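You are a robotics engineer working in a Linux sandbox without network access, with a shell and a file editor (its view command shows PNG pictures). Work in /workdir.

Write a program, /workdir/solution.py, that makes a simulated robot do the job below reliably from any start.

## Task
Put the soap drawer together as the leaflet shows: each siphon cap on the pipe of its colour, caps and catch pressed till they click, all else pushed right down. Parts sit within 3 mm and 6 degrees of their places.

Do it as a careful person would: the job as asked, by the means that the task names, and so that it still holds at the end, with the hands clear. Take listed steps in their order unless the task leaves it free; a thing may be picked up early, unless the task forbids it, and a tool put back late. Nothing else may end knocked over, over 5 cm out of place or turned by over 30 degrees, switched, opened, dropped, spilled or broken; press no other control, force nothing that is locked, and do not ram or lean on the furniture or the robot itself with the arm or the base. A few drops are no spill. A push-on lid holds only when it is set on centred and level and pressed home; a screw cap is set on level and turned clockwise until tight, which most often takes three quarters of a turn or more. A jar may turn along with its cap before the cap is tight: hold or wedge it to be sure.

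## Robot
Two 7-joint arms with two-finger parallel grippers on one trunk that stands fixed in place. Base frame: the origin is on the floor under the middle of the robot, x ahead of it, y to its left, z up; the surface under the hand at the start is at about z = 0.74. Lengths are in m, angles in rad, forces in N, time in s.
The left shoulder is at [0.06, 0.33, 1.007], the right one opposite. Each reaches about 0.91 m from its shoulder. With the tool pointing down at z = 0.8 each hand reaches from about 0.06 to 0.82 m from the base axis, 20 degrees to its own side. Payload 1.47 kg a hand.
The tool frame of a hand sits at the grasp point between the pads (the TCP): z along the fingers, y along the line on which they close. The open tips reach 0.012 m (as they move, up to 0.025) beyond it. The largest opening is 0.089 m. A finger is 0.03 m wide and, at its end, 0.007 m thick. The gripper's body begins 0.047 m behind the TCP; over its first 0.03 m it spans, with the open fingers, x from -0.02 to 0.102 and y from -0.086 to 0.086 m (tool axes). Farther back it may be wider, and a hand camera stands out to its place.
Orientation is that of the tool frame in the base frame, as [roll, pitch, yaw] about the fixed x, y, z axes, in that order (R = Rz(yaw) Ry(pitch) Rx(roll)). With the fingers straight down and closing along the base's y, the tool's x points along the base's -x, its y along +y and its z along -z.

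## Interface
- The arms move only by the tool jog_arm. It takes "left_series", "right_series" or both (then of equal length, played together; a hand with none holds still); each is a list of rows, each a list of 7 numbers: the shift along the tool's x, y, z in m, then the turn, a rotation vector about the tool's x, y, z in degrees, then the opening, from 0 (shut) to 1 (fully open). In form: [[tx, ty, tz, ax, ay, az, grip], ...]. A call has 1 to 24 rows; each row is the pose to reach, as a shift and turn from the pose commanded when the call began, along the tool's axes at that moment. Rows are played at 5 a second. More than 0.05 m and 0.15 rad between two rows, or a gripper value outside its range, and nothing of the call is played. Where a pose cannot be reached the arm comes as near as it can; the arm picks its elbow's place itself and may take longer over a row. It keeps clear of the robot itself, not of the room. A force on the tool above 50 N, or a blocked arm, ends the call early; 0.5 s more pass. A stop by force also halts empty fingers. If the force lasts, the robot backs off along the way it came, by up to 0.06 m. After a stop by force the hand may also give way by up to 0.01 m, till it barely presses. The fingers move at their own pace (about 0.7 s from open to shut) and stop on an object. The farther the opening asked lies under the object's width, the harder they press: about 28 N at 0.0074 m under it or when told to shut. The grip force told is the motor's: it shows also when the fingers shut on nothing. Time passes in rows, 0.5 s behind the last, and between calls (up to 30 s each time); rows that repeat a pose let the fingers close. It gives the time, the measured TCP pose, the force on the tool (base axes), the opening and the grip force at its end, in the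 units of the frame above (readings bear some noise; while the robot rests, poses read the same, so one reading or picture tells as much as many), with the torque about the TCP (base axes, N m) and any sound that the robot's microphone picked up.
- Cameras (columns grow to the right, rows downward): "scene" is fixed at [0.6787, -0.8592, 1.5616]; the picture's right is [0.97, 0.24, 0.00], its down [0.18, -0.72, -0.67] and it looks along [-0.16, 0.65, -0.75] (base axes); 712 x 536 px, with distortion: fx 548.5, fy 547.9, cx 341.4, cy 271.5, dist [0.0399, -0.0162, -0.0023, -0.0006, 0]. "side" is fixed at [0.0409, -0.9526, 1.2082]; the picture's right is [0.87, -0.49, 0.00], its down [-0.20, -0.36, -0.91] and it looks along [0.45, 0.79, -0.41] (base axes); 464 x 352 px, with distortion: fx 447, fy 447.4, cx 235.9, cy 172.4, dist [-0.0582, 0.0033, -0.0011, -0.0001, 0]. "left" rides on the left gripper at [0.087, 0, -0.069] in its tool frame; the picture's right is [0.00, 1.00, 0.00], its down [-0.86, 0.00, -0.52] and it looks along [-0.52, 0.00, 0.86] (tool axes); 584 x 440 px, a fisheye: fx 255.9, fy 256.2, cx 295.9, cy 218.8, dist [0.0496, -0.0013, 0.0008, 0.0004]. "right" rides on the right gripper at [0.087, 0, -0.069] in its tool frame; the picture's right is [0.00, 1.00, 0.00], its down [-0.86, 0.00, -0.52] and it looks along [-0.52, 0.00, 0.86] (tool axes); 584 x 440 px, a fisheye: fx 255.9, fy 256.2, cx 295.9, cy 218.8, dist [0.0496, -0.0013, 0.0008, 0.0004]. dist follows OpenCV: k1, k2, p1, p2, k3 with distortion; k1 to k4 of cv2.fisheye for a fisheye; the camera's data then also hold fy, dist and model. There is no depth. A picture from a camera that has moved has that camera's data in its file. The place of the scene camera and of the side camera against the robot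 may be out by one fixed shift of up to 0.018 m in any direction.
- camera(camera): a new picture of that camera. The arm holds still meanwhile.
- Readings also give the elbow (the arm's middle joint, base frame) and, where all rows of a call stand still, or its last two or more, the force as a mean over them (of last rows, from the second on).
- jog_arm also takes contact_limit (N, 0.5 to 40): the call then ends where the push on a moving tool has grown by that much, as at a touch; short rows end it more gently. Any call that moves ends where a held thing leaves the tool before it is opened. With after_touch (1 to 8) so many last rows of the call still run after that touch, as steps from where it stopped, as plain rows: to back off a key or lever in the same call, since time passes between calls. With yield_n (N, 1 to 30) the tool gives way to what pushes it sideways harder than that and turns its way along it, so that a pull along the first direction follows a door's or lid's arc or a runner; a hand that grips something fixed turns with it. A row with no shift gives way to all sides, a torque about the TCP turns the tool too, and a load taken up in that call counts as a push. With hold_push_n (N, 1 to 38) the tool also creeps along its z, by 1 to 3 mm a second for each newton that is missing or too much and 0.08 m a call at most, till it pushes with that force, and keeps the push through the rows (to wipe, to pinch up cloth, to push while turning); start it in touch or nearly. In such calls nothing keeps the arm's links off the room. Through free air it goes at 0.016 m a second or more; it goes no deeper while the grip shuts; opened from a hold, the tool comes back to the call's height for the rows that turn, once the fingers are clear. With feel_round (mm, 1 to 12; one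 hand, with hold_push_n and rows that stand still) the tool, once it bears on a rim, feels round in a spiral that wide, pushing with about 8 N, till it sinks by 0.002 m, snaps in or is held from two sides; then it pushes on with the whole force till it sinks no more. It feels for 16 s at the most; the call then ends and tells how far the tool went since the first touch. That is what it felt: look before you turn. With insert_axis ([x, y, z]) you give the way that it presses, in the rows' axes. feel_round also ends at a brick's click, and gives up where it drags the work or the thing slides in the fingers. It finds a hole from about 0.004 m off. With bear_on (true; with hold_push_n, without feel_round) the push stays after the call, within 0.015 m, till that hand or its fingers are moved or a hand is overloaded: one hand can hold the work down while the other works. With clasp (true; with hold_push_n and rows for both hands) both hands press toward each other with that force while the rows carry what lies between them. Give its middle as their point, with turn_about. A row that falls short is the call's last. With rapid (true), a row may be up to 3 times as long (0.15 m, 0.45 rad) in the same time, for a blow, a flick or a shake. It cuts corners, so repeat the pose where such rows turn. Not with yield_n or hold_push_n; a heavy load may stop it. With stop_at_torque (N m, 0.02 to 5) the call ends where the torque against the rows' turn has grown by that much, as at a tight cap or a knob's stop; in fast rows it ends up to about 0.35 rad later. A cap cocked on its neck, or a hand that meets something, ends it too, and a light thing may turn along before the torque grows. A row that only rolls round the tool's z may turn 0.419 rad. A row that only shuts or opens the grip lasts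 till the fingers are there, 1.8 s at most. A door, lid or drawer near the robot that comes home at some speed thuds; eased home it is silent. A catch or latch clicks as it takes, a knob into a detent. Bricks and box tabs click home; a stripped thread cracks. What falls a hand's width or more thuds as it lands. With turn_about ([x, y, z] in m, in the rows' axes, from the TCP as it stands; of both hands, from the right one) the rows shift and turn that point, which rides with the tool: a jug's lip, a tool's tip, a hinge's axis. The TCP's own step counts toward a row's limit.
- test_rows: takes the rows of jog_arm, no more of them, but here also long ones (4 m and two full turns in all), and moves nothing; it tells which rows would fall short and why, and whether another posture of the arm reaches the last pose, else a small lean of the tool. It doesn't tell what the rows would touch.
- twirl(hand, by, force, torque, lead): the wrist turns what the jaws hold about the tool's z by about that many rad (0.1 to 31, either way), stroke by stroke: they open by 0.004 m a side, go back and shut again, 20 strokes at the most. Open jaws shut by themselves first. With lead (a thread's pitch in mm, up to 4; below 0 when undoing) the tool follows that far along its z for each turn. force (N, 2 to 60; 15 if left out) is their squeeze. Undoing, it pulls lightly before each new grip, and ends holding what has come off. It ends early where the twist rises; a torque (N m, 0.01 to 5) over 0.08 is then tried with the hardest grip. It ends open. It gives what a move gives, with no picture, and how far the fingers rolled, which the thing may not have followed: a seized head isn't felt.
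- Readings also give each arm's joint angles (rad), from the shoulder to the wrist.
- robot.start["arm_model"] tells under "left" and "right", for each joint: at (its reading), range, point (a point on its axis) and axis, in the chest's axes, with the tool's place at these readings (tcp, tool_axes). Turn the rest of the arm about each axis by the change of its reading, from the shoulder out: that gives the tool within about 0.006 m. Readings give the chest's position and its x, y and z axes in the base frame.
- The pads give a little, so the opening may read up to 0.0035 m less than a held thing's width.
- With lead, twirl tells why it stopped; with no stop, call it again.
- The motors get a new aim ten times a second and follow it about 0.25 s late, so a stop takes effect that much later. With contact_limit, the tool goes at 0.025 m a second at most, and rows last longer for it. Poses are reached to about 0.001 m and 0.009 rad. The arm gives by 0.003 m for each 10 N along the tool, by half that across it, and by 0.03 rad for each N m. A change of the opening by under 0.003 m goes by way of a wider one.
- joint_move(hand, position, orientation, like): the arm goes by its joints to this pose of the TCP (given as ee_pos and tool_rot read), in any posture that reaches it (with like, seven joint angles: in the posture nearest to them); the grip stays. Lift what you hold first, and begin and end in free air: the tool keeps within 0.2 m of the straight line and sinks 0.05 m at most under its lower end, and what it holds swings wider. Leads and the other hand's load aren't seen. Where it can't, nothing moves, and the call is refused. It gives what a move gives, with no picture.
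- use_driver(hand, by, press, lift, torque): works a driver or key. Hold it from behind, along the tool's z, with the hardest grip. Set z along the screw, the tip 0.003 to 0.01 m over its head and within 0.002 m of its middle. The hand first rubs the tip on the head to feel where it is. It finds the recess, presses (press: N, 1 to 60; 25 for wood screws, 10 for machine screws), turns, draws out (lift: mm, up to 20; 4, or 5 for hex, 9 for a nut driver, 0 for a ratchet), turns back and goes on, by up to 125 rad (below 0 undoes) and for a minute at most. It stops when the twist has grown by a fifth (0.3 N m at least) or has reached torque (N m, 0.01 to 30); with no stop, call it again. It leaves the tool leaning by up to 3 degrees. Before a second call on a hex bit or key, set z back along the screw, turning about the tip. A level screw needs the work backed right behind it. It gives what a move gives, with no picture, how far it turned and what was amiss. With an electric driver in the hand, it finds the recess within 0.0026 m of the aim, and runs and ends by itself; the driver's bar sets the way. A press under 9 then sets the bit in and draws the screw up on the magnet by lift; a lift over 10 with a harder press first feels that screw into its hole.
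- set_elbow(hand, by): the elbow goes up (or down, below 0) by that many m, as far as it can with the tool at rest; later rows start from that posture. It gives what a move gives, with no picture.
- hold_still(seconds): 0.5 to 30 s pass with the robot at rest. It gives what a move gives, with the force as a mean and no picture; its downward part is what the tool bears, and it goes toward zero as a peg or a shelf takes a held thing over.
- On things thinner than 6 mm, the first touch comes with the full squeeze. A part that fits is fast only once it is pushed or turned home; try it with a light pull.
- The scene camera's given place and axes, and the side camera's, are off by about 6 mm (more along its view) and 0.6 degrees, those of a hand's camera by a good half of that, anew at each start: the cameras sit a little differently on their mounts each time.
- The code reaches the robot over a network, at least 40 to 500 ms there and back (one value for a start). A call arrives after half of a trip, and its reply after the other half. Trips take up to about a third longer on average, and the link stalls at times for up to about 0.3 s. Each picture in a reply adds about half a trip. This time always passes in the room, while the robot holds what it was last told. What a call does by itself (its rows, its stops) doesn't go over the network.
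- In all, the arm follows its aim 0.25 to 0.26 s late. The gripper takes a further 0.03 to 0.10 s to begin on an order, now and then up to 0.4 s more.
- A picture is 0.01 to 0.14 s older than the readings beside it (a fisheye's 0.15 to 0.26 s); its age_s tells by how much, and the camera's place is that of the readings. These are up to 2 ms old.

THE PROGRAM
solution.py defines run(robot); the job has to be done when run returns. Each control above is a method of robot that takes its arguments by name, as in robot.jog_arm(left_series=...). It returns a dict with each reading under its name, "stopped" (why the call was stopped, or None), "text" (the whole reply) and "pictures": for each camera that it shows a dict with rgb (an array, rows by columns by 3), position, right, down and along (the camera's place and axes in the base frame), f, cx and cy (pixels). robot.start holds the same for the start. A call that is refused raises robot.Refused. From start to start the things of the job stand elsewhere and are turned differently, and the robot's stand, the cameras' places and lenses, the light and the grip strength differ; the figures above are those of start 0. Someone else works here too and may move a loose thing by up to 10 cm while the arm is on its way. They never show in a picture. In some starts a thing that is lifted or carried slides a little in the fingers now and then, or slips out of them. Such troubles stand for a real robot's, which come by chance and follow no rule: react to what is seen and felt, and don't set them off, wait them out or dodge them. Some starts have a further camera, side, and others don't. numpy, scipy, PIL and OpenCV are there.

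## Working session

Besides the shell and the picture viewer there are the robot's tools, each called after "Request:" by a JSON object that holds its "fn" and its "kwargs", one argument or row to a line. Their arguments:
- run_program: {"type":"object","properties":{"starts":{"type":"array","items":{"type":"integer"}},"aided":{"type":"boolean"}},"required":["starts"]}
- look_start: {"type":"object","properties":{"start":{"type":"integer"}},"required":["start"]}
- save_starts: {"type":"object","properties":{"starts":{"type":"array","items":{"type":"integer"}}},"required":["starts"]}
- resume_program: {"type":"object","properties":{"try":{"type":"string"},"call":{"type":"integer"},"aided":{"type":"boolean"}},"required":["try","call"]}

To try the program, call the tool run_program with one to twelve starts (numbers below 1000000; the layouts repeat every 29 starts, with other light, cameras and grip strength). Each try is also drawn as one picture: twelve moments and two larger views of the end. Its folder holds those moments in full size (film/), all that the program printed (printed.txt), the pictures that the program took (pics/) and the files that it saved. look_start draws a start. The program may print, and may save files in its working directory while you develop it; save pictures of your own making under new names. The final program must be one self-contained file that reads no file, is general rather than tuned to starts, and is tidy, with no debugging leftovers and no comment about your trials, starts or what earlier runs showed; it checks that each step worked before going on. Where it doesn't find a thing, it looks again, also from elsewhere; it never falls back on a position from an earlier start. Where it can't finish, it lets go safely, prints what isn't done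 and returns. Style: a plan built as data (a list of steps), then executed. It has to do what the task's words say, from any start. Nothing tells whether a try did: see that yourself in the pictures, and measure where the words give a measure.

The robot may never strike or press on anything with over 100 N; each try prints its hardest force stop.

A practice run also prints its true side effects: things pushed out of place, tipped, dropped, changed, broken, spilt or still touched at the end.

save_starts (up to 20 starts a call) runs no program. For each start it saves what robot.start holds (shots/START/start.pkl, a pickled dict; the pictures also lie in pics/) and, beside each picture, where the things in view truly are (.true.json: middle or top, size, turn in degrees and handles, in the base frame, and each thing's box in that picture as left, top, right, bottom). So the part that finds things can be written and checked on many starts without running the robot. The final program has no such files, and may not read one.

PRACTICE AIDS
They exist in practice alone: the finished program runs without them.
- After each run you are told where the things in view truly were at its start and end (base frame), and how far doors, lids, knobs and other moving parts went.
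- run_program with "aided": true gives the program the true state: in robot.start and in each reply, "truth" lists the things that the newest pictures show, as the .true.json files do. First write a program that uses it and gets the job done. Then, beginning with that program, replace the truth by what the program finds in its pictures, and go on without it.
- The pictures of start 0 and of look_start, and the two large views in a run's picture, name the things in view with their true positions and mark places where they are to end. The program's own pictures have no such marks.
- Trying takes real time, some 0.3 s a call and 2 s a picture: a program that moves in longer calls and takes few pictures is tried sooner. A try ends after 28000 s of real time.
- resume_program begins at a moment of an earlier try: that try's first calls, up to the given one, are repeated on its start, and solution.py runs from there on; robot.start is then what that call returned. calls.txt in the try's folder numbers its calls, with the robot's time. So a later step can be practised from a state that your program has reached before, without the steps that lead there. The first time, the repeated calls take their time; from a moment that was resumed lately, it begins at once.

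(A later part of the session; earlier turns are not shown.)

```bash
cd /workdir && cat src/60* src/70*
```

```text
# ---------------------------------------------------------------- the cell: what is where, and how to get about

SAFE_HEIGHT = TABLE + 0.078
FRESH_POSTURES = ((0, -0.22, 0, 2.12, 0, 1.24), (0, 0.33, 0, 1.46, 0, 1.35))


class Trouble(Exception):
    """Something did not go as meant; the step goes on from what is then seen."""


class NoWay(Trouble):
    """A hand cannot get to where it was sent."""


@dataclass(eq=False)
class Grasp:
    """The tool's frame in a thing's own, the width between the pads, and how poor a hold that is."""
    frame: np.ndarray
    width: float
    cost: float = 0.0


@dataclass
class Load:
    """What a hand holds and how; a doubtful load is set down, to be taken afresh."""
    kind: Kind
    grasp: Grasp
    doubtful: bool = False


class Cell:
    """The two hands and all that is known of the table."""

    def __init__(self, robot):
        self.robot = robot
        self.hands = [Hand(robot, side, self.order) for side in ("left", "right")]
        self.at, self.fitted, self.watched, self.ground = {}, [], [], None

    def order(self, control, **arguments):
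        """Works one of the robot's controls and takes down the readings; a slip ends what was going on."""
        reply = getattr(self.robot, control)(**arguments)
        for hand in self.hands:
            hand.read(reply)
        for hand in self.hands:
            if hand.load and (hand.opening < SHUT or f"({hand.side} hand): the held thing left" in str(reply["stopped"])):
                raise Trouble(f"the {self.release(hand, fallen=True).name} slipped out of the fingers")
        return reply

    def release(self, hand, fallen=False):
        """Takes down that a hand holds its load no longer: that stays where it is, or has fallen straight down."""
        kind, frame, hand.load = hand.load.kind, hand.held(), None
        if fallen and not self.holder(kind):
            frame = shifted(frame, Z * (TABLE + 0.004 - carry(frame, kind.shape.corners)[:, 2].min()))
        self.note(kind, frame)
        return kind

    def other(self, hand):
        return self.hands[hand is self.hands[0]]

    def holder(self, kind):
        return next((hand for hand in self.hands if hand.load and hand.load.kind is kind), None)

    def where(self, kind):
        return self.holder(kind).held() if self.holder(kind) else self.at[kind]

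    def note(self, kind, frame):
        """Takes down where a thing is; what is in the shell goes along with it."""
        if hand := self.holder(kind):
            hand.load.grasp = Grasp(inverse(frame) @ hand.frame, hand.load.grasp.width)
        for part in self.contents() if kind is SHELL and kind in self.at else ():
            self.at[part] = frame @ inverse(self.at[SHELL]) @ self.at[part]
        self.at[kind] = frame

    def contents(self):
        """The parts that are fitted to the shell or lie in it."""
        inside = [kind for kind, frame in self.at.items() if kind is not SHELL and (
            np.abs(carry(inverse(self.at[SHELL]) @ frame, kind.shape.middle)[:2]) < (0.078, 0.118)).all()]
        return list(dict.fromkeys(self.fitted + inside))

    def things(self, *without):
        """Boxes round all that is not in a hand."""
        return Boxes.joined([kind.shape.boxes.at(frame) for kind, frame in self.at.items()
                             if kind not in without and not self.holder(kind)]
                            + ([self.ground.back_row] if self.ground else []))

    def screens(self, kind):
        """Boxes round the others, which may hide the thing from a camera or prop it up."""
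        return Boxes.joined([other.shape.boxes.at(self.where(other)) for other in self.at if other is not kind])


def room(boxes, obstacles, far=0.03):
    """The least gap between the boxes and the table or the obstacles."""
    above = boxes.lowest() - TABLE
    return above if above < 0 else min(above, boxes.clearance(obstacles, far))


def outfit(hand):
    """The hand and what it holds, in the tool's frame."""
    boxes = [hand_boxes(round(opening, 3)) for opening in {hand.opening, hand.opening if hand.load else hand.asked}]
    return Boxes.joined(boxes + ([hand.load.kind.shape.boxes.at(inverse(hand.load.grasp.frame))] if hand.load else []))


def whole_arm(hand):
    return Boxes.joined([outfit(hand).at(hand.frame), hand.chain.links(hand.joints)])


def backed(tool, distance):
    return tool @ pose(-distance * Z)


def effort(hand, frame, joints):
    """Roughly the seconds it takes to get to a frame."""
    swing = np.linalg.norm(swing_between(hand.frame[:3, 2], frame[:3, 2]))
    return max(gap(hand.frame, frame)[0] / 0.2, np.hypot(swing, joints[6] - hand.joints[6]) / 0.7)


def raised(hand, frame, height, slant=0.0):
    """The frame lifted to at least that height, and drawn in by the slant or as the arm's reach calls for."""
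    rise = max(0.0, height - frame[2, 3])
    lifted = shifted(frame, rise * Z)
    short = min(0.0, hand.chain.slack(frame)) - hand.chain.slack(lifted)
    return shifted(lifted, unit((hand.chain.shoulder - frame[:3, 3]) * [1, 1, 0]) * max(slant * rise, 1.2 * short))


def route(hand, target, height, slant, spin):
    """Up to a height, across and down again, with a pause at each corner."""
    up, over = raised(hand, hand.frame, height, slant), raised(hand, target, height, slant)
    rise = glide(hand.frame, up) + [up] if gap(hand.frame, up)[0] > 0.001 else []
    fall = [over] + glide(over, target) if gap(over, target)[0] > 0.001 else []
    return rise + glide(up, over, spin=spin) + fall


def clear_paths(hand, target, obstacles):
    """Paths to the target that keep clear of the obstacles and cross the table at a safe height."""
    chain, moving = hand.chain, outfit(hand)
    ends = [(frame, room(moving.at(frame), obstacles), moving.at(frame).lowest()) for frame in (hand.frame, target)]

    def clear(frame, widening):
        boxes, wide, low = moving.at(frame), 0.02, SAFE_HEIGHT
        for end, gap_there, lowest in ends:
            wide = min(wide, min(gap_there, 0.8 * gap_there) - 0.002 + widening * gap(frame, end)[0])
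            low = min(low, lowest - 0.004 + np.linalg.norm((frame - end)[:2, 3]) + 0.1 * gap(frame, end)[1])
        return boxes.lowest() >= low and room(boxes, obstacles) >= wide

    joints, roll = chain.solve(target)[0][0], roll_between(hand.frame, target)
    wanted = (np.sign(chain.axes[6] @ chain.tool[:3, 2]) * (joints[6] - hand.joints[6])
              + (joints[0] - hand.joints[0]) * chain.axes[0] @ target[:3, 2])
    heights = TABLE + np.arange(0.1, 0.42, 0.03)
    heights = [0.0, *heights[heights > min(hand.frame[2, 3], target[2, 3]) + 0.01]]
    spins = sorted((roll, roll - np.copysign(2 * np.pi, roll)), key=lambda spin: abs(spin - wanted))
    for spin, (slant, widening) in itertools.product(spins, ((0, 0.15), (0.35, 0.1), (0, 0.01))):
        paths = (route(hand, target, height, slant, spin) for height in heights)
        clear_ones = (path for path in paths if all(clear(frame, widening) for frame in path))
        yield from itertools.islice(clear_ones, 0, 1 if slant or widening < 0.1 else 5, 2)


def travel(cell, hand, target, aside=True):
    """Takes a hand to a frame through free air; with `aside` the other hand makes way if need be."""
    other = cell.other(hand)
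    there = Boxes.joined([outfit(hand).at(target), hand.chain.links(hand.chain.solve(target)[0][0])])
    if aside and there.clearance(whole_arm(other), 0.05) < 0.04:
        park(cell, other)
    for attempt in range(3):
        obstacles = Boxes.joined([cell.things(), whole_arm(other).grown(0.005)])
        path = next(filter(hand.reaches_along, clear_paths(hand, target, obstacles)), None)
        if path and hand.follow(path) and (abs(hand.joints[0]) < 2.8 or attempt == 2):
            return
        if aside and attempt == 0 and not is_parked(other):
            park(cell, other)
        elif attempt < 2:
            unwind(cell, hand, target)
    raise NoWay(f"the {hand.side} hand found no way")


def swing_toward(cell, hand, posture):
    """Moves an arm by its joints to a posture or, if the robot finds no way, part of the way; gives the share."""
    for share in (1.0, 0.6, 0.35, 0.2):
        like = hand.joints + share * (posture - hand.joints)
        frame = hand.chain.forward(like[None])[0][0]
        if outfit(hand).at(frame).lowest() > SAFE_HEIGHT + 0.05:
            with contextlib.suppress(cell.robot.Refused):
                cell.order("joint_move", hand=hand.side, position=frame[:3, 3].tolist(), like=like.tolist(),
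                           orientation=Rotation.from_matrix(frame[:3, :3]).as_euler("xyz").tolist())
                return share
    return 0.0


def unwind(cell, hand, target):
    """Brings an arm into a fresh posture, high above its own side of the table, with the wrist set for the target."""
    postures = np.c_[FRESH_POSTURES, np.full(2, hand.chain.solve(target)[0][0, 6].clip(-2.8, 2.8))]
    hand.follow(glide(hand.frame, raised(hand, hand.frame, TABLE + 0.3)))
    upright = turn(swing_between(hand.frame[:3, 2], -Z)) @ hand.frame[:3, :3]
    hand.follow(glide(hand.frame, pose(hand.chain.forward(postures)[0][:, :3, 3].mean(0), upright)))
    with contextlib.suppress(cell.robot.Refused):
        cell.order("set_elbow", hand=hand.side, by=0.3)
    for posture in postures:
        for _ in range(4):
            if not 0 < swing_toward(cell, hand, posture) < 1:
                break


def parking_spot(hand):
    return hand.outward * 0.46 + [0.38, 0, TABLE + 0.25]


def is_parked(hand):
    return np.linalg.norm(hand.frame[:3, 3] - parking_spot(hand)) < 0.03


def park(cell, hand):
    """Takes a hand out to its own side, clear of the work."""
    if not is_parked(hand):
        frames = [pose(parking_spot(hand), turn(heading * Z) @ DOWN) for heading in np.arange(12) * np.pi / 6]
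        choices = [(effort(hand, frame, joints) + 0.5 * abs(joints[6]), k) for k, (frame, joints, fine)
                   in enumerate(zip(frames, *hand.chain.solve(frames))) if fine]
        travel(cell, hand, frames[min(choices)[1]], aside=False)

# ---------------------------------------------------------------- looking

SEEN, CLEARLY_SEEN = 0.22, 0.36
SURVEY_SPOTS = ((0.52, 0.06), (0.72, 0.1), (0.72, 0.4), (0.5, 0.38))
SEARCH_ROUNDS = ((0, 1), (0.14, 0.3), (0.3, 0.3), (0.14, 0.3), (np.inf, 1), (0.14, 0.3), (0.14, SEEN), (0.14, SEEN))


def picture(cell, hand):
    reply = cell.robot.camera(camera=hand.side)
    return View(reply["pictures"][hand.side], hand.lens, Boxes.joined([hand.boxes(), cell.other(hand).body()]))


def looking(hand, point, distance, heading, lean):
    """The tool frame from which the camera sees the point, a little above the fingers."""
    rotation = turn(heading * Z) @ turn(lean * Y) @ DOWN
    return pose(point - rotation @ carry(hand.camera, [0, -0.12 * distance, distance]), rotation)


def viewpoints(cell, hand, kind, frame, distance, earlier):
    """Free tool frames to look at a thing from: first those near at hand that show much of it, and anew."""
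    middle, other = carry(frame, kind.shape.middle), cell.other(hand)
    tools = [looking(hand, middle, distance, heading, lean) for heading in np.arange(16) * np.pi / 8
             for lean in (0.5, 0.25, 0.0, -0.25, -0.5, -0.75)]
    busy = Boxes.joined([whole_arm(other).at(pose(-drop * Z)) for drop in (0, 0.06) if other.load])
    things = cell.things()
    screens = Boxes.joined([cell.screens(kind)] + [other.body()] * bool(other.load))
    choices = []
    for tool, joints, fine in zip(tools, *hand.chain.solve(tools)):
        boxes = outfit(hand).at(tool)
        if not fine or hand.chain.slack(tool) < 0 or boxes.lowest() < SAFE_HEIGHT or room(boxes, things) < 0.02:
            continue
        if Boxes.joined([boxes, hand.chain.links(joints)]).clearance(busy, 0.05) < 0.03:
            continue
        eye = (tool @ hand.camera)[:3, 3]
        index, outline = kind.shape.edges_from(carry(inverse(frame), eye))
        points = carry(frame, kind.shape.points[index[outline]])
        shown = ~Boxes.joined([screens, boxes]).hide(eye, points)
        if shown.mean() > 0.15:
            spread = np.linalg.eigvalsh(np.cov(unit(points[shown] - eye).T))[1:].prod() ** 0.25
            sight = unit(eye - middle)
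            news = min([np.linalg.norm(np.cross(sight, unit(view.frame[:3, 3] - middle))) for view in earlier]
                       + [0.8, 0.3 + abs(sight @ other.frame[:3, 1]) if cell.holder(kind) else 1])
            choices.append((np.log(shown.mean() * spread * (news + 0.05)) - 0.07 * effort(hand, tool, joints), tool))
    return [tool for _, tool in sorted(choices, key=lambda choice: -choice[0])]


def look_at(cell, hands, kind, frame, distance, earlier):
    """A picture of a thing by the first of the hands that gets to a viewpoint, or None."""
    for hand in hands:
        for tool in [tool for extra in (0, 0.05, 0.12) for tool in
                     viewpoints(cell, hand, kind, frame, distance + extra, earlier)[:2]][:2]:
            with contextlib.suppress(NoWay):
                travel(cell, hand, tool, aside=not cell.other(hand).load)
                return picture(cell, hand)
    return None


def nearest_hands(cell, point):
    return sorted(cell.hands, key=lambda hand: np.linalg.norm(hand.chain.shoulder - point) + bool(hand.load))


def survey(cell):
    """Pictures of the whole table, straight down from high above."""
    views, rotation = [], turn(np.pi * Z) @ turn(0.54 * Y) @ DOWN
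    for hand in (hand for hand in cell.hands if not hand.load):
        park(cell, cell.other(hand))
        hand.asked = IDLE_OPENING
        for x, y in SURVEY_SPOTS:
            eye = hand.outward * y + [x, 0, TABLE + 0.41]
            travel(cell, hand, pose(eye - rotation @ hand.camera[:3, 3], rotation))
            views.append(picture(cell, hand))
    return views


def search(cell, kind, views, within=np.inf, upright=False):
    """The best fit of a thing anywhere so near its last known place, or None."""
    near, best = carry(cell.at.get(kind, np.eye(4)), kind.shape.middle), None
    others = {other: frame for other, frame in cell.at.items() if other is not kind}
    if kind.shape.colour == "white":
        walls = Boxes.joined(other.shape.boxes.at(others[other]) for other in (SHELL, PANEL) if other in others)
        views = [view.veiled(walls.grown(0.005)) for view in views]
    floors = cell.ground.floors(others, near, within, kind in (DIVIDER, PANEL) and not upright)
    for rests in [rests_of(kind)[:1]] if upright or kind in (SHELL, RACK) else [rests_of(kind), leanings_of(kind)]:
        if rests and (best is None or best.score < CLEARLY_SEEN + 0.04):
            fits = [best, identify(kind, rests, views, floors, cell.screens(kind))]
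            best = max(filter(None, fits), key=lambda fit: fit.score, default=None)
    return best


def calibrate(cell):
    """Learns how the two cameras really sit, from pictures of the shell from several sides."""
    views = []
    for hand in cell.hands[::-1]:
        own = []
        for _ in range(4):
            own += filter(None, [look_at(cell, [hand], SHELL, cell.at[SHELL], 0.22, own)])
        views += own
    fit = settled(SHELL, cell.at[SHELL], cell.screens(SHELL))
    former = [(hand.lens.twist, hand.lens.weight) for hand in cell.hands]
    adjust([fit], views, WIDE, calibrate=True)
    if fit.score < CLEARLY_SEEN:
        for hand, (twist_before, weight) in zip(cell.hands, former):
            hand.lens.twist, hand.lens.weight = twist_before, weight
        raise Trouble("the shell was not seen clearly")
    cell.note(SHELL, fit.frame)


def take_stock(cell):
    """Finds the table, the shell and then every other thing."""
    cell.at.clear()
    views = survey(cell)
    cell.ground = Ground(views)
    shell = search(cell, SHELL, views[:4])
    if shell is None:
        raise Trouble("the shell was not found")
    cell.note(SHELL, shell.frame)
    calibrate(cell)
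    for kind in (RACK, PANEL, BLUE_CAP, YELLOW_CAP, SIEVE, CUP, COVER, CATCH, ORANGE, GREEN, DIVIDER):
        for upright in (False,) if kind in (CATCH, DIVIDER) else (True, False):
            fit = search(cell, kind, views, upright=upright)
            if fit and fit.score > SEEN:
                cell.note(kind, fit.frame)
                break


def refit(cell, kind, views, frame):
    """The best fit of a resting thing that starts from the frame."""
    return best_fit(lambda start: settled(kind, start, cell.screens(kind)), [frame], views)


def locate(cell, kind):
    """Looks closely at a thing till a fresh search finds nothing better, each time farther round; gives the views."""
    views = []
    for within, enough in SEARCH_ROUNDS:
        fit = None
        if kind in cell.at:
            hands = nearest_hands(cell, cell.at[kind][:3, 3])
            distance = 0.3 if 0.2 < within < np.inf else 0.22 if kind is SHELL else 0.17
            views += filter(None, [look_at(cell, hands, kind, cell.at[kind], distance, views[-2:])])
            fit = right_way_round(kind, refit(cell, kind, views[-2:], cell.at[kind]))
            if fit.score > SEEN:
                cell.note(kind, fit.frame)
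            if fit.score > CLEARLY_SEEN and kind is SHELL:
                return views[-2:]
        if within == np.inf or kind not in cell.at:
            views, within = survey(cell) + views[-4:], np.inf
        found = within and search(cell, kind, views, within)
        rival = found and max(found, refit(cell, kind, views[-2:], found.frame), key=belief)
        agreed = fit and rival and (np.abs(kind.difference(fit.frame, rival.frame)) < (0.003, 0.003, 0.12)).all()
        if rival and not agreed and belief(rival) > max(SEEN, belief(fit) + 0.05 if fit else 0):
            cell.note(kind, rival.frame)
        elif fit and fit.score > enough:
            return views[-2:]
    raise Trouble(f"the {kind.name} was not found")


def regauge(cell, hand, views):
    """The best fit of a held thing: as it was taken or, where that is clearly better, slid between the pads."""
    kind, screens = hand.load.kind, cell.screens(hand.load.kind)
    contact = hand.frame @ pose(Z * (tip_reach(hand.load.grasp.width) - 0.007))

    def pinched(shift, swing, frame):
        play = leeway(frame, hand.frame[:3, :3], (shift, 0.0007, shift), (0.015, swing, 0.015))
        return Fit(kind.shape, frame, play, screens)

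    fit = best_fit(functools.partial(pinched, 0.001, 0.008), [hand.held()], views, steady=hand.lens)
    slides = [(0, 0, 0)] + [(x, z, swing) for x in (-0.008, 0, 0.008) for z in (0, 0.008)
                            for swing in (-0.4, -0.2, 0, 0.2, 0.4) if fit.score < CLEARLY_SEEN + 0.15]
    starts = [contact @ twist([x, 0, z, 0, swing, 0]) @ inverse(contact) @ hand.held() for x, z, swing in slides]
    slid = best_fit(functools.partial(pinched, 0.005, 0.1), starts, views, [FAR], hand.lens)
    return slid if slid.score > fit.score + 0.03 + min(0.12, 0.5 * gap(slid.frame, fit.frame)[1]) else fit


def measured(cell, kind, views, turned=False):
    """The fit of a thing, held or at rest; None if the pictures do not show it about where it was taken to be."""
    hand = cell.holder(kind)
    fit = regauge(cell, hand, views) if hand else refit(cell, kind, views, cell.at[kind])
    fit = right_way_round(kind, fit) if turned else fit
    return fit if fit.score > SEEN else None


def remeasure(cell, kind, views, turned=False):
    """Sets a thing's frame right by the pictures; false if they do not show it there."""
    fit = measured(cell, kind, views, turned)
    if fit:
        cell.note(kind, fit.frame)
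    return bool(fit)


def relate(cell, kind, views):
    """Sets a part's frame and the shell's right against each other; false if the pictures do not show the part."""
    if not remeasure(cell, SHELL, views):
        locate(cell, SHELL)
        raise Trouble("the shell had to be found again")
    hand = cell.holder(kind)
    part, shell = measured(cell, kind, views, turned=bool(hand)), settled(SHELL, cell.at[SHELL], cell.screens(SHELL))
    if part:
        adjust([shell, part], [view.loosened(hand and hand.lens) for view in views], FAR[1:], calibrate=True)
        cell.note(SHELL, shell.frame)
        cell.note(kind, part.frame)
    return bool(part)
```

```bash
cd /workdir && cat src/80*; cat ed.py; cat par.sh; cat t5.py; cat t6.py; cat mock.py
```

```text
# ---------------------------------------------------------------- choosing grasps

BACK_OFF = 0.045
TILTS = np.radians([0, 12, -12, 24, -24, 36, -36, 48, -48])
PICK_SPARES, RELEASE_SPARES = (0.016, 0.009, 0.005), (0.014, 0.007, 0.004)


@dataclass
class Stand:
    """A hand at a thing: its grasp, the thing's frame, how wide the fingers may open there, and the cost."""
    hand: Hand
    grasp: Grasp
    thing: np.ndarray
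    opening: float
    cost: float = 0.0

    @property
    def tool(self):
        return self.thing @ self.grasp.frame


@functools.lru_cache(None)
def grasps_of(kind, pressing=False):
    """Every grasp that a thing's pinches allow, or every way to press on it."""
    grasps = []
    for rank, pinch in enumerate(pinch for pinch in kind.pinches if (pinch.width == 0) == pressing):
        width, across = pinch.width / 1000, np.eye(3)[pinch.axis]
        ways = [side * axis for axis in np.delete(np.eye(3), pinch.axis, 0) for side in (1, -1)]
        for (k, point), (j, depth), way, tilt in itertools.product(
                enumerate(pinch.points), enumerate(pinch.depths), ways, TILTS):
            aside = np.cross(across, way)
            along = way * np.cos(tilt) + aside * np.sin(tilt)
            tip = (point + way * (depth - 15 * abs(np.sin(tilt))) + aside * 10 * np.sin(2 * tilt)) / 1000
            grasps += [Grasp(pose(tip - along * tip_reach(width), np.c_[np.cross(closing, along), closing, along]),
                             width, 0.25 * rank ** 2 + 0.02 * k + 0.12 * j) for closing in (across, -across)]
    return grasps


@functools.lru_cache(None)
def skewed_grasps_of(kind):
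    """Grasps that come at a thing's faces askew; they do for sliding it, as it turns to fit the fingers."""
    return [Grasp(about @ standing(0, 0, 0, skew) @ inverse(about) @ grasp.frame, grasp.width, grasp.cost + abs(skew))
            for grasp in grasps_of(kind) if grasp.frame[2, 2] < -0.5 and abs(grasp.frame[2, 1]) < 0.1
            for about in [pose(carry(grasp.frame, 0.015 * Z))] for skew in (-0.7, -0.45, -0.2, 0.2, 0.45, 0.7)]


def rough_grasps_of(kind, frame):
    """Grasps from above on whatever of a thing comes between the pads; they do for getting it out of a corner."""
    points, grasps = carry(frame, np.r_[kind.shape.points, kind.shape.filling]), []
    for heading, lean, aside, depth in itertools.product(
            np.arange(24) * np.pi / 12, (0, 0.2, -0.2), (0, 0.008, -0.008, 0.014, -0.014), (0.02, 0.012, 0.006)):
        rotation = turn(heading * Z) @ turn(lean * Y) @ DOWN
        local = points @ rotation
        along = local[:, 0].mean() + aside
        beside = local[np.abs(local[:, 0] - along) < 0.015]
        if len(beside) > 20:
            tip = min(beside[:, 2].min() + depth, beside[:, 2].max() - 0.001)
            pinched = beside[beside[:, 2] <= tip, 1]
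            if len(pinched) > 20 and 0.002 < (width := np.ptp(pinched)) < FULL_OPENING - 0.005:
                middle = (pinched.min() + pinched.max()) / 2
                tool = pose(rotation @ (along, middle, tip - tip_reach(width)), rotation)
                grasps.append(Grasp(inverse(frame) @ tool, width, 20 * abs(aside) + 10 * width - 20 * depth))
    return grasps


def drawing_back(tool, opening):
    """The room that a hand takes on its way to a frame or from it."""
    return Boxes.joined([hand_boxes(round(opening, 3)).at(backed(tool, share * BACK_OFF))
                         for share in np.linspace(0, 1, 4)])


def lifting(tool, opening):
    return Boxes.joined([hand_boxes(round(opening, 3)).at(shifted(tool, rise * Z)) for rise in (0, 0.02, 0.04)])


@functools.lru_cache(None)
def goes_round(kind, grasp, opening):
    """Whether the hand gets into a grasp without meeting the thing itself."""
    return drawing_back(grasp.frame, opening).clearance(kind.shape.boxes, 0.0) > -0.0008


def crampedness(boxes, obstacles):
    """What it costs that a hand has little room beside it; below it, little is enough."""
    wide = room(boxes, obstacles, 0.004)
    if wide < -0.0005 or boxes.lowest() < TABLE + 0.0008:
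        return np.inf
    beside = wide if wide >= 0.004 else max(wide, room(boxes.at(pose(0.003 * Z)), obstacles, 0.004))
    return 0.6 * (ramp(beside, 0.004, 0) + ramp(wide, 0.0012, -0.0005))


def stands(cell, hand, kind, frame, grasps, spares):
    """For each grasp that it can, the best way for a hand to take or leave a thing in a frame."""
    frames, obstacles, found = np.array(kind.alike(frame)), cell.things(kind), []
    tools = frames @ np.reshape([grasp.frame for grasp in grasps], (-1, 1, 4, 4))
    tilt = np.arccos(np.clip(-tools[..., 2, 2], -1, 1))
    slack = np.minimum(hand.chain.slack(tools), hand.chain.slack(pose(0.05 * Z) @ tools))
    likely = (tilt < 1.0) & (slack > 0)
    joints, fine = hand.chain.solve(tools[likely])
    costs = 2 * tilt ** 2 + 0.2 * ramp(slack, 0.03, 0)
    costs[likely] += np.where(fine, 0.2 * ramp(np.abs(joints[:, 6]), 2.0, 2.85), np.inf)
    costs[~likely] = np.inf
    for grasp, row, bounds in zip(grasps, tools, costs):
        best = Stand(hand, grasp, frame, 0.0, np.inf)
        for k, (rank, spare) in itertools.product(np.argsort(bounds), enumerate(spares)):
            cost, opening = bounds[k] + grasp.cost + 0.06 * rank ** 2, min(FULL_OPENING, grasp.width + spare)
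            if cost < best.cost and goes_round(kind, grasp, opening):
                cost += crampedness(Boxes.joined([drawing_back(row[k], opening), lifting(row[k], grasp.width)]), obstacles)
                if cost < best.cost:
                    best = Stand(hand, grasp, frames[k], opening, cost)
        found += [best] * bool(best.cost < np.inf)
    return sorted(found, key=lambda stand: stand.cost)


def all_stands(cell, kind, frame, grasps, spares):
    return sorted((stand for hand in cell.hands for stand in stands(cell, hand, kind, frame, grasps, spares)),
                  key=lambda stand: stand.cost)


def picks_of(cell, kind, frame):
    return all_stands(cell, kind, frame, grasps_of(kind), PICK_SPARES)


def best_carry(cell, kind, picks, frame):
    """The best of the picks from which the same hand can leave the thing in the frame, with that stand."""
    pairs = []
    for hand in cell.hands:
        own = {pick.grasp: pick for pick in picks if pick.hand is hand}
        pairs += [(own[place.grasp], place) for place in stands(cell, hand, kind, frame, list(own), RELEASE_SPARES)]
    return min(pairs, key=lambda pair: pair[0].cost + pair[1].cost, default=None)


def free_frames(cell, kind, rests):
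    """Frames in which a thing could rest on free table, first where both hands reach best."""
    radius = np.linalg.norm(kind.shape.corners - kind.shape.middle, axis=1).max()
    spots, obstacles = cell.ground.grid[::6, ::6].reshape(-1, 3), cell.things(kind)
    spots = sorted(spots[cell.ground.margin(spots) > radius + 0.02],
                   key=lambda spot: max(np.linalg.norm(hand.chain.shoulder - spot) for hand in cell.hands))
    for spot, rest, heading in itertools.product(spots, rests, np.arange(0, 2 * np.pi / min(kind.fold, 2), np.pi / 4)):
        frame = standing(*spot[:2], 0, heading) @ rest
        if spot[0] > 0.36 and kind.shape.boxes.at(frame).clearance(obstacles) > 0.028:
            yield frame


def best_stopover(cell, kind, picks, rests, goal=None):
    """A pick and a place on the table for a thing; if a goal is given, one from which it can be carried there."""
    pairs = (best_carry(cell, kind, picks, frame) for frame in itertools.islice(free_frames(cell, kind, rests), 60))
    for pick, place in itertools.islice(filter(None, pairs), 8):
        if goal is None or best_carry(cell, kind, picks_of(cell, kind, place.thing), goal):
            return pick, place
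    return None


def meeting(giver, taker):
    """A frame above the table in which both hands can have their grasps on a thing, or None."""
    one, other = giver.grasp.frame, taker.grasp.frame
    if not -0.6 < one[:3, 2] @ other[:3, 2] < 0.75 or drawing_back(one, giver.grasp.width + 0.012).clearance(
            drawing_back(other, taker.grasp.width + PICK_SPARES[0]), 0.008) < 0.007:
        return None
    across, up, outward = unit(other[:3, 2] - one[:3, 2]), -unit(other[:3, 2] + one[:3, 2]), giver.hand.outward
    level = np.c_[np.cross(outward, Z), outward, Z] @ np.c_[np.cross(across, up), across, up].T
    frames = np.array([pose((ahead, 0, TABLE + 0.2), turn(heading * Z) @ level) @ pose(-(one + other)[:3, 3] / 2)
                       for heading in (0, 0.35, -0.35, 0.7, -0.7) for ahead in (0.5, 0.44, 0.56)])
    postures = [stand.hand.chain.solve(frames @ stand.grasp.frame) for stand in (giver, taker)]
    for frame, giving, gives, taking, takes in zip(frames, *postures[0], *postures[1]):
        if gives and takes and giver.hand.chain.links(giving).clearance(taker.hand.chain.links(taking)) > 0.02:
            return frame
    return None


def best_handover(cell, kind, picks, goal):
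    """The stands of a hand that can pick a thing and of the other, which can take it from there to the goal."""
    places = [Stand(place.hand, Grasp(same @ place.grasp.frame, place.grasp.width), goal, 0.0, place.cost)
              for place in all_stands(cell, kind, goal, grasps_of(kind), RELEASE_SPARES)[:150]
              for same in kind.alike(np.eye(4))[::max(1, kind.fold // 4)]]
    pairs = [(pick, place) for pick in picks[:150] for place in places if pick.hand is not place.hand]
    for pick, place in sorted(pairs, key=lambda pair: pair[0].cost + pair[1].cost):
        frame = meeting(pick, place)
        if frame is not None:
            return pick, Stand(place.hand, place.grasp, frame, min(FULL_OPENING, place.grasp.width + PICK_SPARES[0]))
    return None


def ease(cell, step, shell):
    """How easily the hand that is to bring a part reaches its place, were the shell in that frame."""
    spot = pose(carry(shell, step.place[:3, 3] * [1, 1, 0]) + 0.11 * Z, DOWN)
    near = nearest_hands(cell, cell.at.get(step.kind, shell)[:3, 3])
    return min(hand.chain.slack(spot) for hand in near[:2 if step.kind is DIVIDER else 1])


def first_slide(cell, kind, picks, frames):
    """The first of the frames to which one of the picks can slide a thing over free table, with that pick."""
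    start, boxes = cell.at[kind], kind.shape.boxes
    obstacles = cell.things(kind, *(cell.contents() if kind is SHELL else ()))
    tight = min(0.008, boxes.at(start).clearance(obstacles) - 0.001)
    for frame in frames:
        path = np.array(glide(start, frame, 0.015))
        if cell.ground.margin(carry(frame, boxes.middle)).min() < 0.02 or any(
                boxes.at(passed).clearance(obstacles) < tight for passed in path):
            continue
        for pick in picks[:40]:
            tools, chain = path @ inverse(start) @ pick.tool, pick.hand.chain
            if chain.slack(tools).min() > 0 and all(room(drawing_back(tool, pick.opening), obstacles) > 0.002
                                                    for tool in tools) and chain.solve(tools)[1].all():
                return pick, tools[-1]
    return None


def shifts_of(frame):
    return [shifted(frame, (x, y, 0)) for x in np.arange(-0.24, 0.07, 0.015) for y in np.arange(-0.18, 0.19, 0.015)]


def shell_slide(cell, steps):
    """A slide of the shell to where the steps left are easier and the last part has room; or None."""
    shell, last = cell.at[SHELL], steps[-1]
    whole = Boxes.joined([SHELL.shape.boxes, last.kind.shape.boxes.at(last.place)])
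    obstacles = cell.things(SHELL, *cell.contents(), last.kind)

    def worth(frame):
        eases = np.minimum([ease(cell, step, frame) for step in steps], 0.03)
        cramped = ramp(whole.at(frame).clearance(obstacles), 0.008, 0.002)
        return (eases[0] + eases.min() + eases.mean()) / 3 - 0.05 * gap(frame, shell)[0] - 0.05 * cramped

    needed = worth(shell) + 0.012
    frames = sorted((frame for frame in shifts_of(shell) if worth(frame) > needed), key=worth, reverse=True)
    return frames and first_slide(cell, SHELL, picks_of(cell, SHELL, shell), frames)


def nearer_slide(cell, kind, picks):
    """A slide that brings a far thing within easy reach, or nearer to it; or None."""
    start = cell.at[kind]

    def worth(frame):
        spot = pose(carry(frame, kind.shape.middle) + 0.02 * Z, DOWN)
        return min(0.02, max(hand.chain.slack(spot) for hand in cell.hands)) - 0.1 * gap(frame, start)[0]

    needed = worth(start) + 0.02
    frames = sorted((frame for frame in shifts_of(start) if worth(frame) > needed), key=worth, reverse=True)
    return frames and first_slide(cell, kind, picks or all_stands(
        cell, kind, start, skewed_grasps_of(kind), (0.016, 0.028, 0.04)), frames)
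def sub(f,a,b,n=1):
    f='/workdir/'+(f if '.' in f else __import__('glob').glob('/workdir/src/'+f+'*')[0][9:]); s=open(f).read(); assert a in s,(f,a); open(f,'w').write(s.replace(a,b,n))
def redo(f,name,new):
    """replace a top-level def/class"""
    import re
    f=__import__('glob').glob('/workdir/src/'+f+'*')[0]; s=open(f).read()
    m=re.search(r'^(@[^\n]*\n)*(def|class) '+name+r'\b.*?(?=\n\n\n|\n\Z)',s,re.S|re.M); assert m,name
    s=s[:m.start()]+new.strip('\n')+s[m.end():]; open(f,'w').write(s.replace('\n\n\n\n\n\n','\n\n\n'))
#!/bin/bash
# par.sh script args... : two processes
s=$1; shift; a=(); b=(); i=0; for x in "$@"; do if ((i%2)); then b+=($x); else a+=($x); fi; ((i++)); done
export OMP_NUM_THREADS=1 OPENBLAS_NUM_THREADS=1
python $s "${a[@]}" > /tmp/pa.txt 2>&1 & python $s "${b[@]}" > /tmp/pb.txt 2>&1; wait; cat /tmp/pa.txt /tmp/pb.txt | cut -c1-260
# replay take_stock's searches on all dumped runs
exec(open('/workdir/rp.py').read())
def stock(run):
    L=[load(run,n) for n in range(1,18)]; c=L[16][0]; V=[v for _,v in L[:8]]; T={}
    for cc,_ in L[:16]: T.update(cc.truth)
    for (cc,v) in L[:8]: v.lens=c.hands[v.tag[0]=='r'].lens
    c.all=dict(c.at); c.at={SHELL:c.at[SHELL]}; return c,V,T
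if __name__=='__main__':
  for run in sys.argv[1:]:
    c,V,T=stock(run); out=[]; t0=time.time()
    for kind in (RACK, PANEL, BLUE_CAP, YELLOW_CAP, SIEVE, CUP, COVER, CATCH, ORANGE, GREEN, DIVIDER):
        t1=time.time(); fit=search(c,kind,V,upright=kind not in (CATCH, DIVIDER))
        if fit is None: out.append(kind.name+' NONE'); continue
        c.note(kind,fit.frame); e=np.linalg.norm(carry(fit.frame,kind.shape.middle)-T[kind]['centre'])*1000 if kind in T else -1
        if e>5 or fit.score<0.3 or kind.shape.colour=='white': out.append('%s %.2f e%.0f'%(kind.name.split()[-1],fit.score,e))
    print(run,'%.0fs(%.0f)'%(time.time()-t0,time.time()-t1),' | '.join(out),'tilt %.0f/%s'%(np.degrees(np.arccos(fit.frame[2,2])),T[DIVIDER].get('tilt')),flush=True)
"""search after each recorded drop: first two pictures"""
exec(open('/workdir/rp.py').read())
import re,time
def cases():
    out=[]
    for d in sorted(glob.glob('runs/01[1249]_*')+glob.glob('runs/02[3-9]_*')+glob.glob('runs/0[3-9]?_*')):
        run=d.split('/')[1]; kind=None
        try: L=open(d+'/log.txt').read().split('\n')
        except: continue
        for l in L:
            m=re.search(r'PRINT.*?: the (.*) slipped',l)
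            if m: kind=m.group(1); ns=[]
            m=kind and re.search(r'refit '+kind+r' ((?:[lr]\d+,?)+)',l)
            if m:
                ns=sorted(set(ns)|{int(x[1:]) for x in m.group(1).split(',')})
                if len(ns)>=2: out.append((run,kind,ns[:2])); kind=None
            if kind and (' seize ' in l or 'DONE' in l): kind=None
    return out
if __name__=='__main__':
    C=cases(); a=sys.argv[1:]
    sel=[c for i,c in enumerate(C) if (i%2==int(a[0]) if a[0] in '01' else True) and all(any(w in c[0]+c[1] for w in q.split('|')) for q in a[1:])]
    for run,name,ns in sel:
        kind=BY[name]; views=[load(run,n)[1] for n in ns]; c,_=load(run,ns[0]); t=c.truth.get(kind) or load(run,ns[1])[0].truth.get(kind)
        if not t: print(run,name,ns,'no truth'); continue
        t0=time.time(); f=search(c,kind,views,0.14); r=f and max(f,refit(c,kind,views,f.frame),key=lambda f:f.score)
        e=r and np.round(1000*(carry(r.frame,kind.shape.middle)-t['centre'])); tl=r and np.degrees(np.arccos(r.frame[2,2].clip(-1,1)))
        ok=bool(r) and np.linalg.norm(e)<5.5 and abs(tl-t.get('tilt',0))<12
        print('ok ' if ok else 'BAD',run[-8:],name,ns,r and '%.2f %.2f'%(f.score,r.score),e,r and round(tl),t.get('tilt',0),'in' if (np.abs(carry(inverse(c.at[SHELL]),np.array(t['centre']))[:2])<(0.078,0.105)).all() else '','%.0fs'%(time.time()-t0),'far%.0f'%(1000*np.linalg.norm((carry(c.at[kind],kind.shape.middle)-t['centre'])[:2])),flush=True)
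# planner-only mock over the saved layouts
exec(open('/workdir/fd.py').read())
import sys
class G:
    grid=plane_grid(WORK_AREA,TABLE,0.005)
    def __init__(s,back): s.back=back; s.back_row=Boxes.spanning([[(back,1.3),(-0.25,0.3),(TABLE-0.01,TABLE+0.27)],[(1.0,1.3),(-0.7,0.7),(TABLE-0.01,TABLE+0.27)]])
    def margin(s,p): return np.minimum(np.minimum(p[...,0]-0.27,s.back-p[...,0]),0.6-np.abs(p[...,1]))
def layout(s,variant=0):
    d={}
    for f in glob.glob(f'/workdir/shots/{s}/pics/*.true.json'):
        for t in json.load(open(f))['things']: d[t['name']]=t
    class R: start=pickle.load(open(f'/workdir/shots/{s}/start.pkl','rb'))
    cell=Cell(R)
    for n,k in NAMES.items():
        if n not in d: continue
        t=d[n]; yaw=np.radians(t['yaw']+90*(k in (ORANGE,GREEN))); sg=1 if variant%2 else -1
        Rm=turn(yaw*Z)@turn(sg*np.radians(t['tilt'])*Y)
        if k is DIVIDER and t['tilt']>60: Rm=turn(yaw*Z)@turn(sg*np.pi/2*Y); t['centre'][2]=max(t['centre'][2],0.7475)
        F=pose(t['centre']-Rm@k.shape.middle,Rm)
        if t['tilt']==0 and F[2,3]<TABLE+0.002: F[2,3]=TABLE
        cell.at[k]=F
    back=max(carry(F,k.shape.corners)[:,0].max() for k,F in cell.at.items() if abs(F[1,3])<0.3)+0.09
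    cell.ground=G(back); return cell
def show(st): return '%s w%.0f t%.0f c%.2f'%(st.hand.side[0],st.grasp.width*1000,np.degrees(np.arccos(min(1,-st.tool[2,2]))),st.cost)
if __name__=='__main__':
  for s in map(int,sys.argv[1:]):
    cell=layout(s,s); out=[]; t0=time.time()
    def locate(c,k): return []
    def take(c,k,p,v,squarely=True): p.hand.frame=p.tool; p.hand.load=Load(k,p.grasp); p.hand.opening=p.grasp.width; cur.append('pick '+show(p))
    def slide(c,k,p,t): d=(t-p.tool)[:3,3]; cur.append('SLIDE %s %s %s'%(k.name[-5:],show(p),np.round(d[:2]*100,1))); c.note(k,shifted(c.at[k],d))
    def put_down(c,p): cur.append('PUT '+show(p)+str(np.round(p.thing[:2,3],2))); c.note(p.hand.load.kind,p.thing); p.hand.load=None
    def hand_over(c,g,t): cur.append('HAND '+show(t)); t.hand.load=Load(g.load.kind,t.grasp); t.hand.frame=t.tool; g.load=None
    def insert(c,st,p): cur.append('in '+show(p)); c.note(st.kind,p.thing); p.hand.load=None; return True
    for k,step in enumerate(PLAN):
        cur=[]; ok=False
        if step.kind not in cell.at: out.append(step.kind.name+' unseen'); cell.at[step.kind]=cell.at[SHELL]@step.place; cell.fitted.append(step.kind); continue
        try:
            for _ in range(8):
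                h=cell.holder(step.kind)
                if h:
                    if deliver(cell,step,h): ok=True; break
                else: fetch(cell,PLAN[k:],[])
        except Trouble as e: cur.append('FAIL '+str(e))
        for h in cell.hands: h.load=None
        cell.at[step.kind]=cell.at[SHELL]@step.place; cell.fitted.append(step.kind)
        tot=sum(float(c.split(' c')[1][:4]) for c in cur if ' c' in c and 'FAIL' not in c and 'SLIDE' not in c)
        if not ok or len(cur)>2+(step.kind is DIVIDER) or tot>1.0 or len(sys.argv)<4: out.append(step.kind.name.split()[-1 if step.kind not in (ORANGE,) else 0]+': '+', '.join(cur)+('' if ok else ' !!!'))
    print(s,'%.0fs'%(time.time()-t0),' | '.join(out),flush=True)
```

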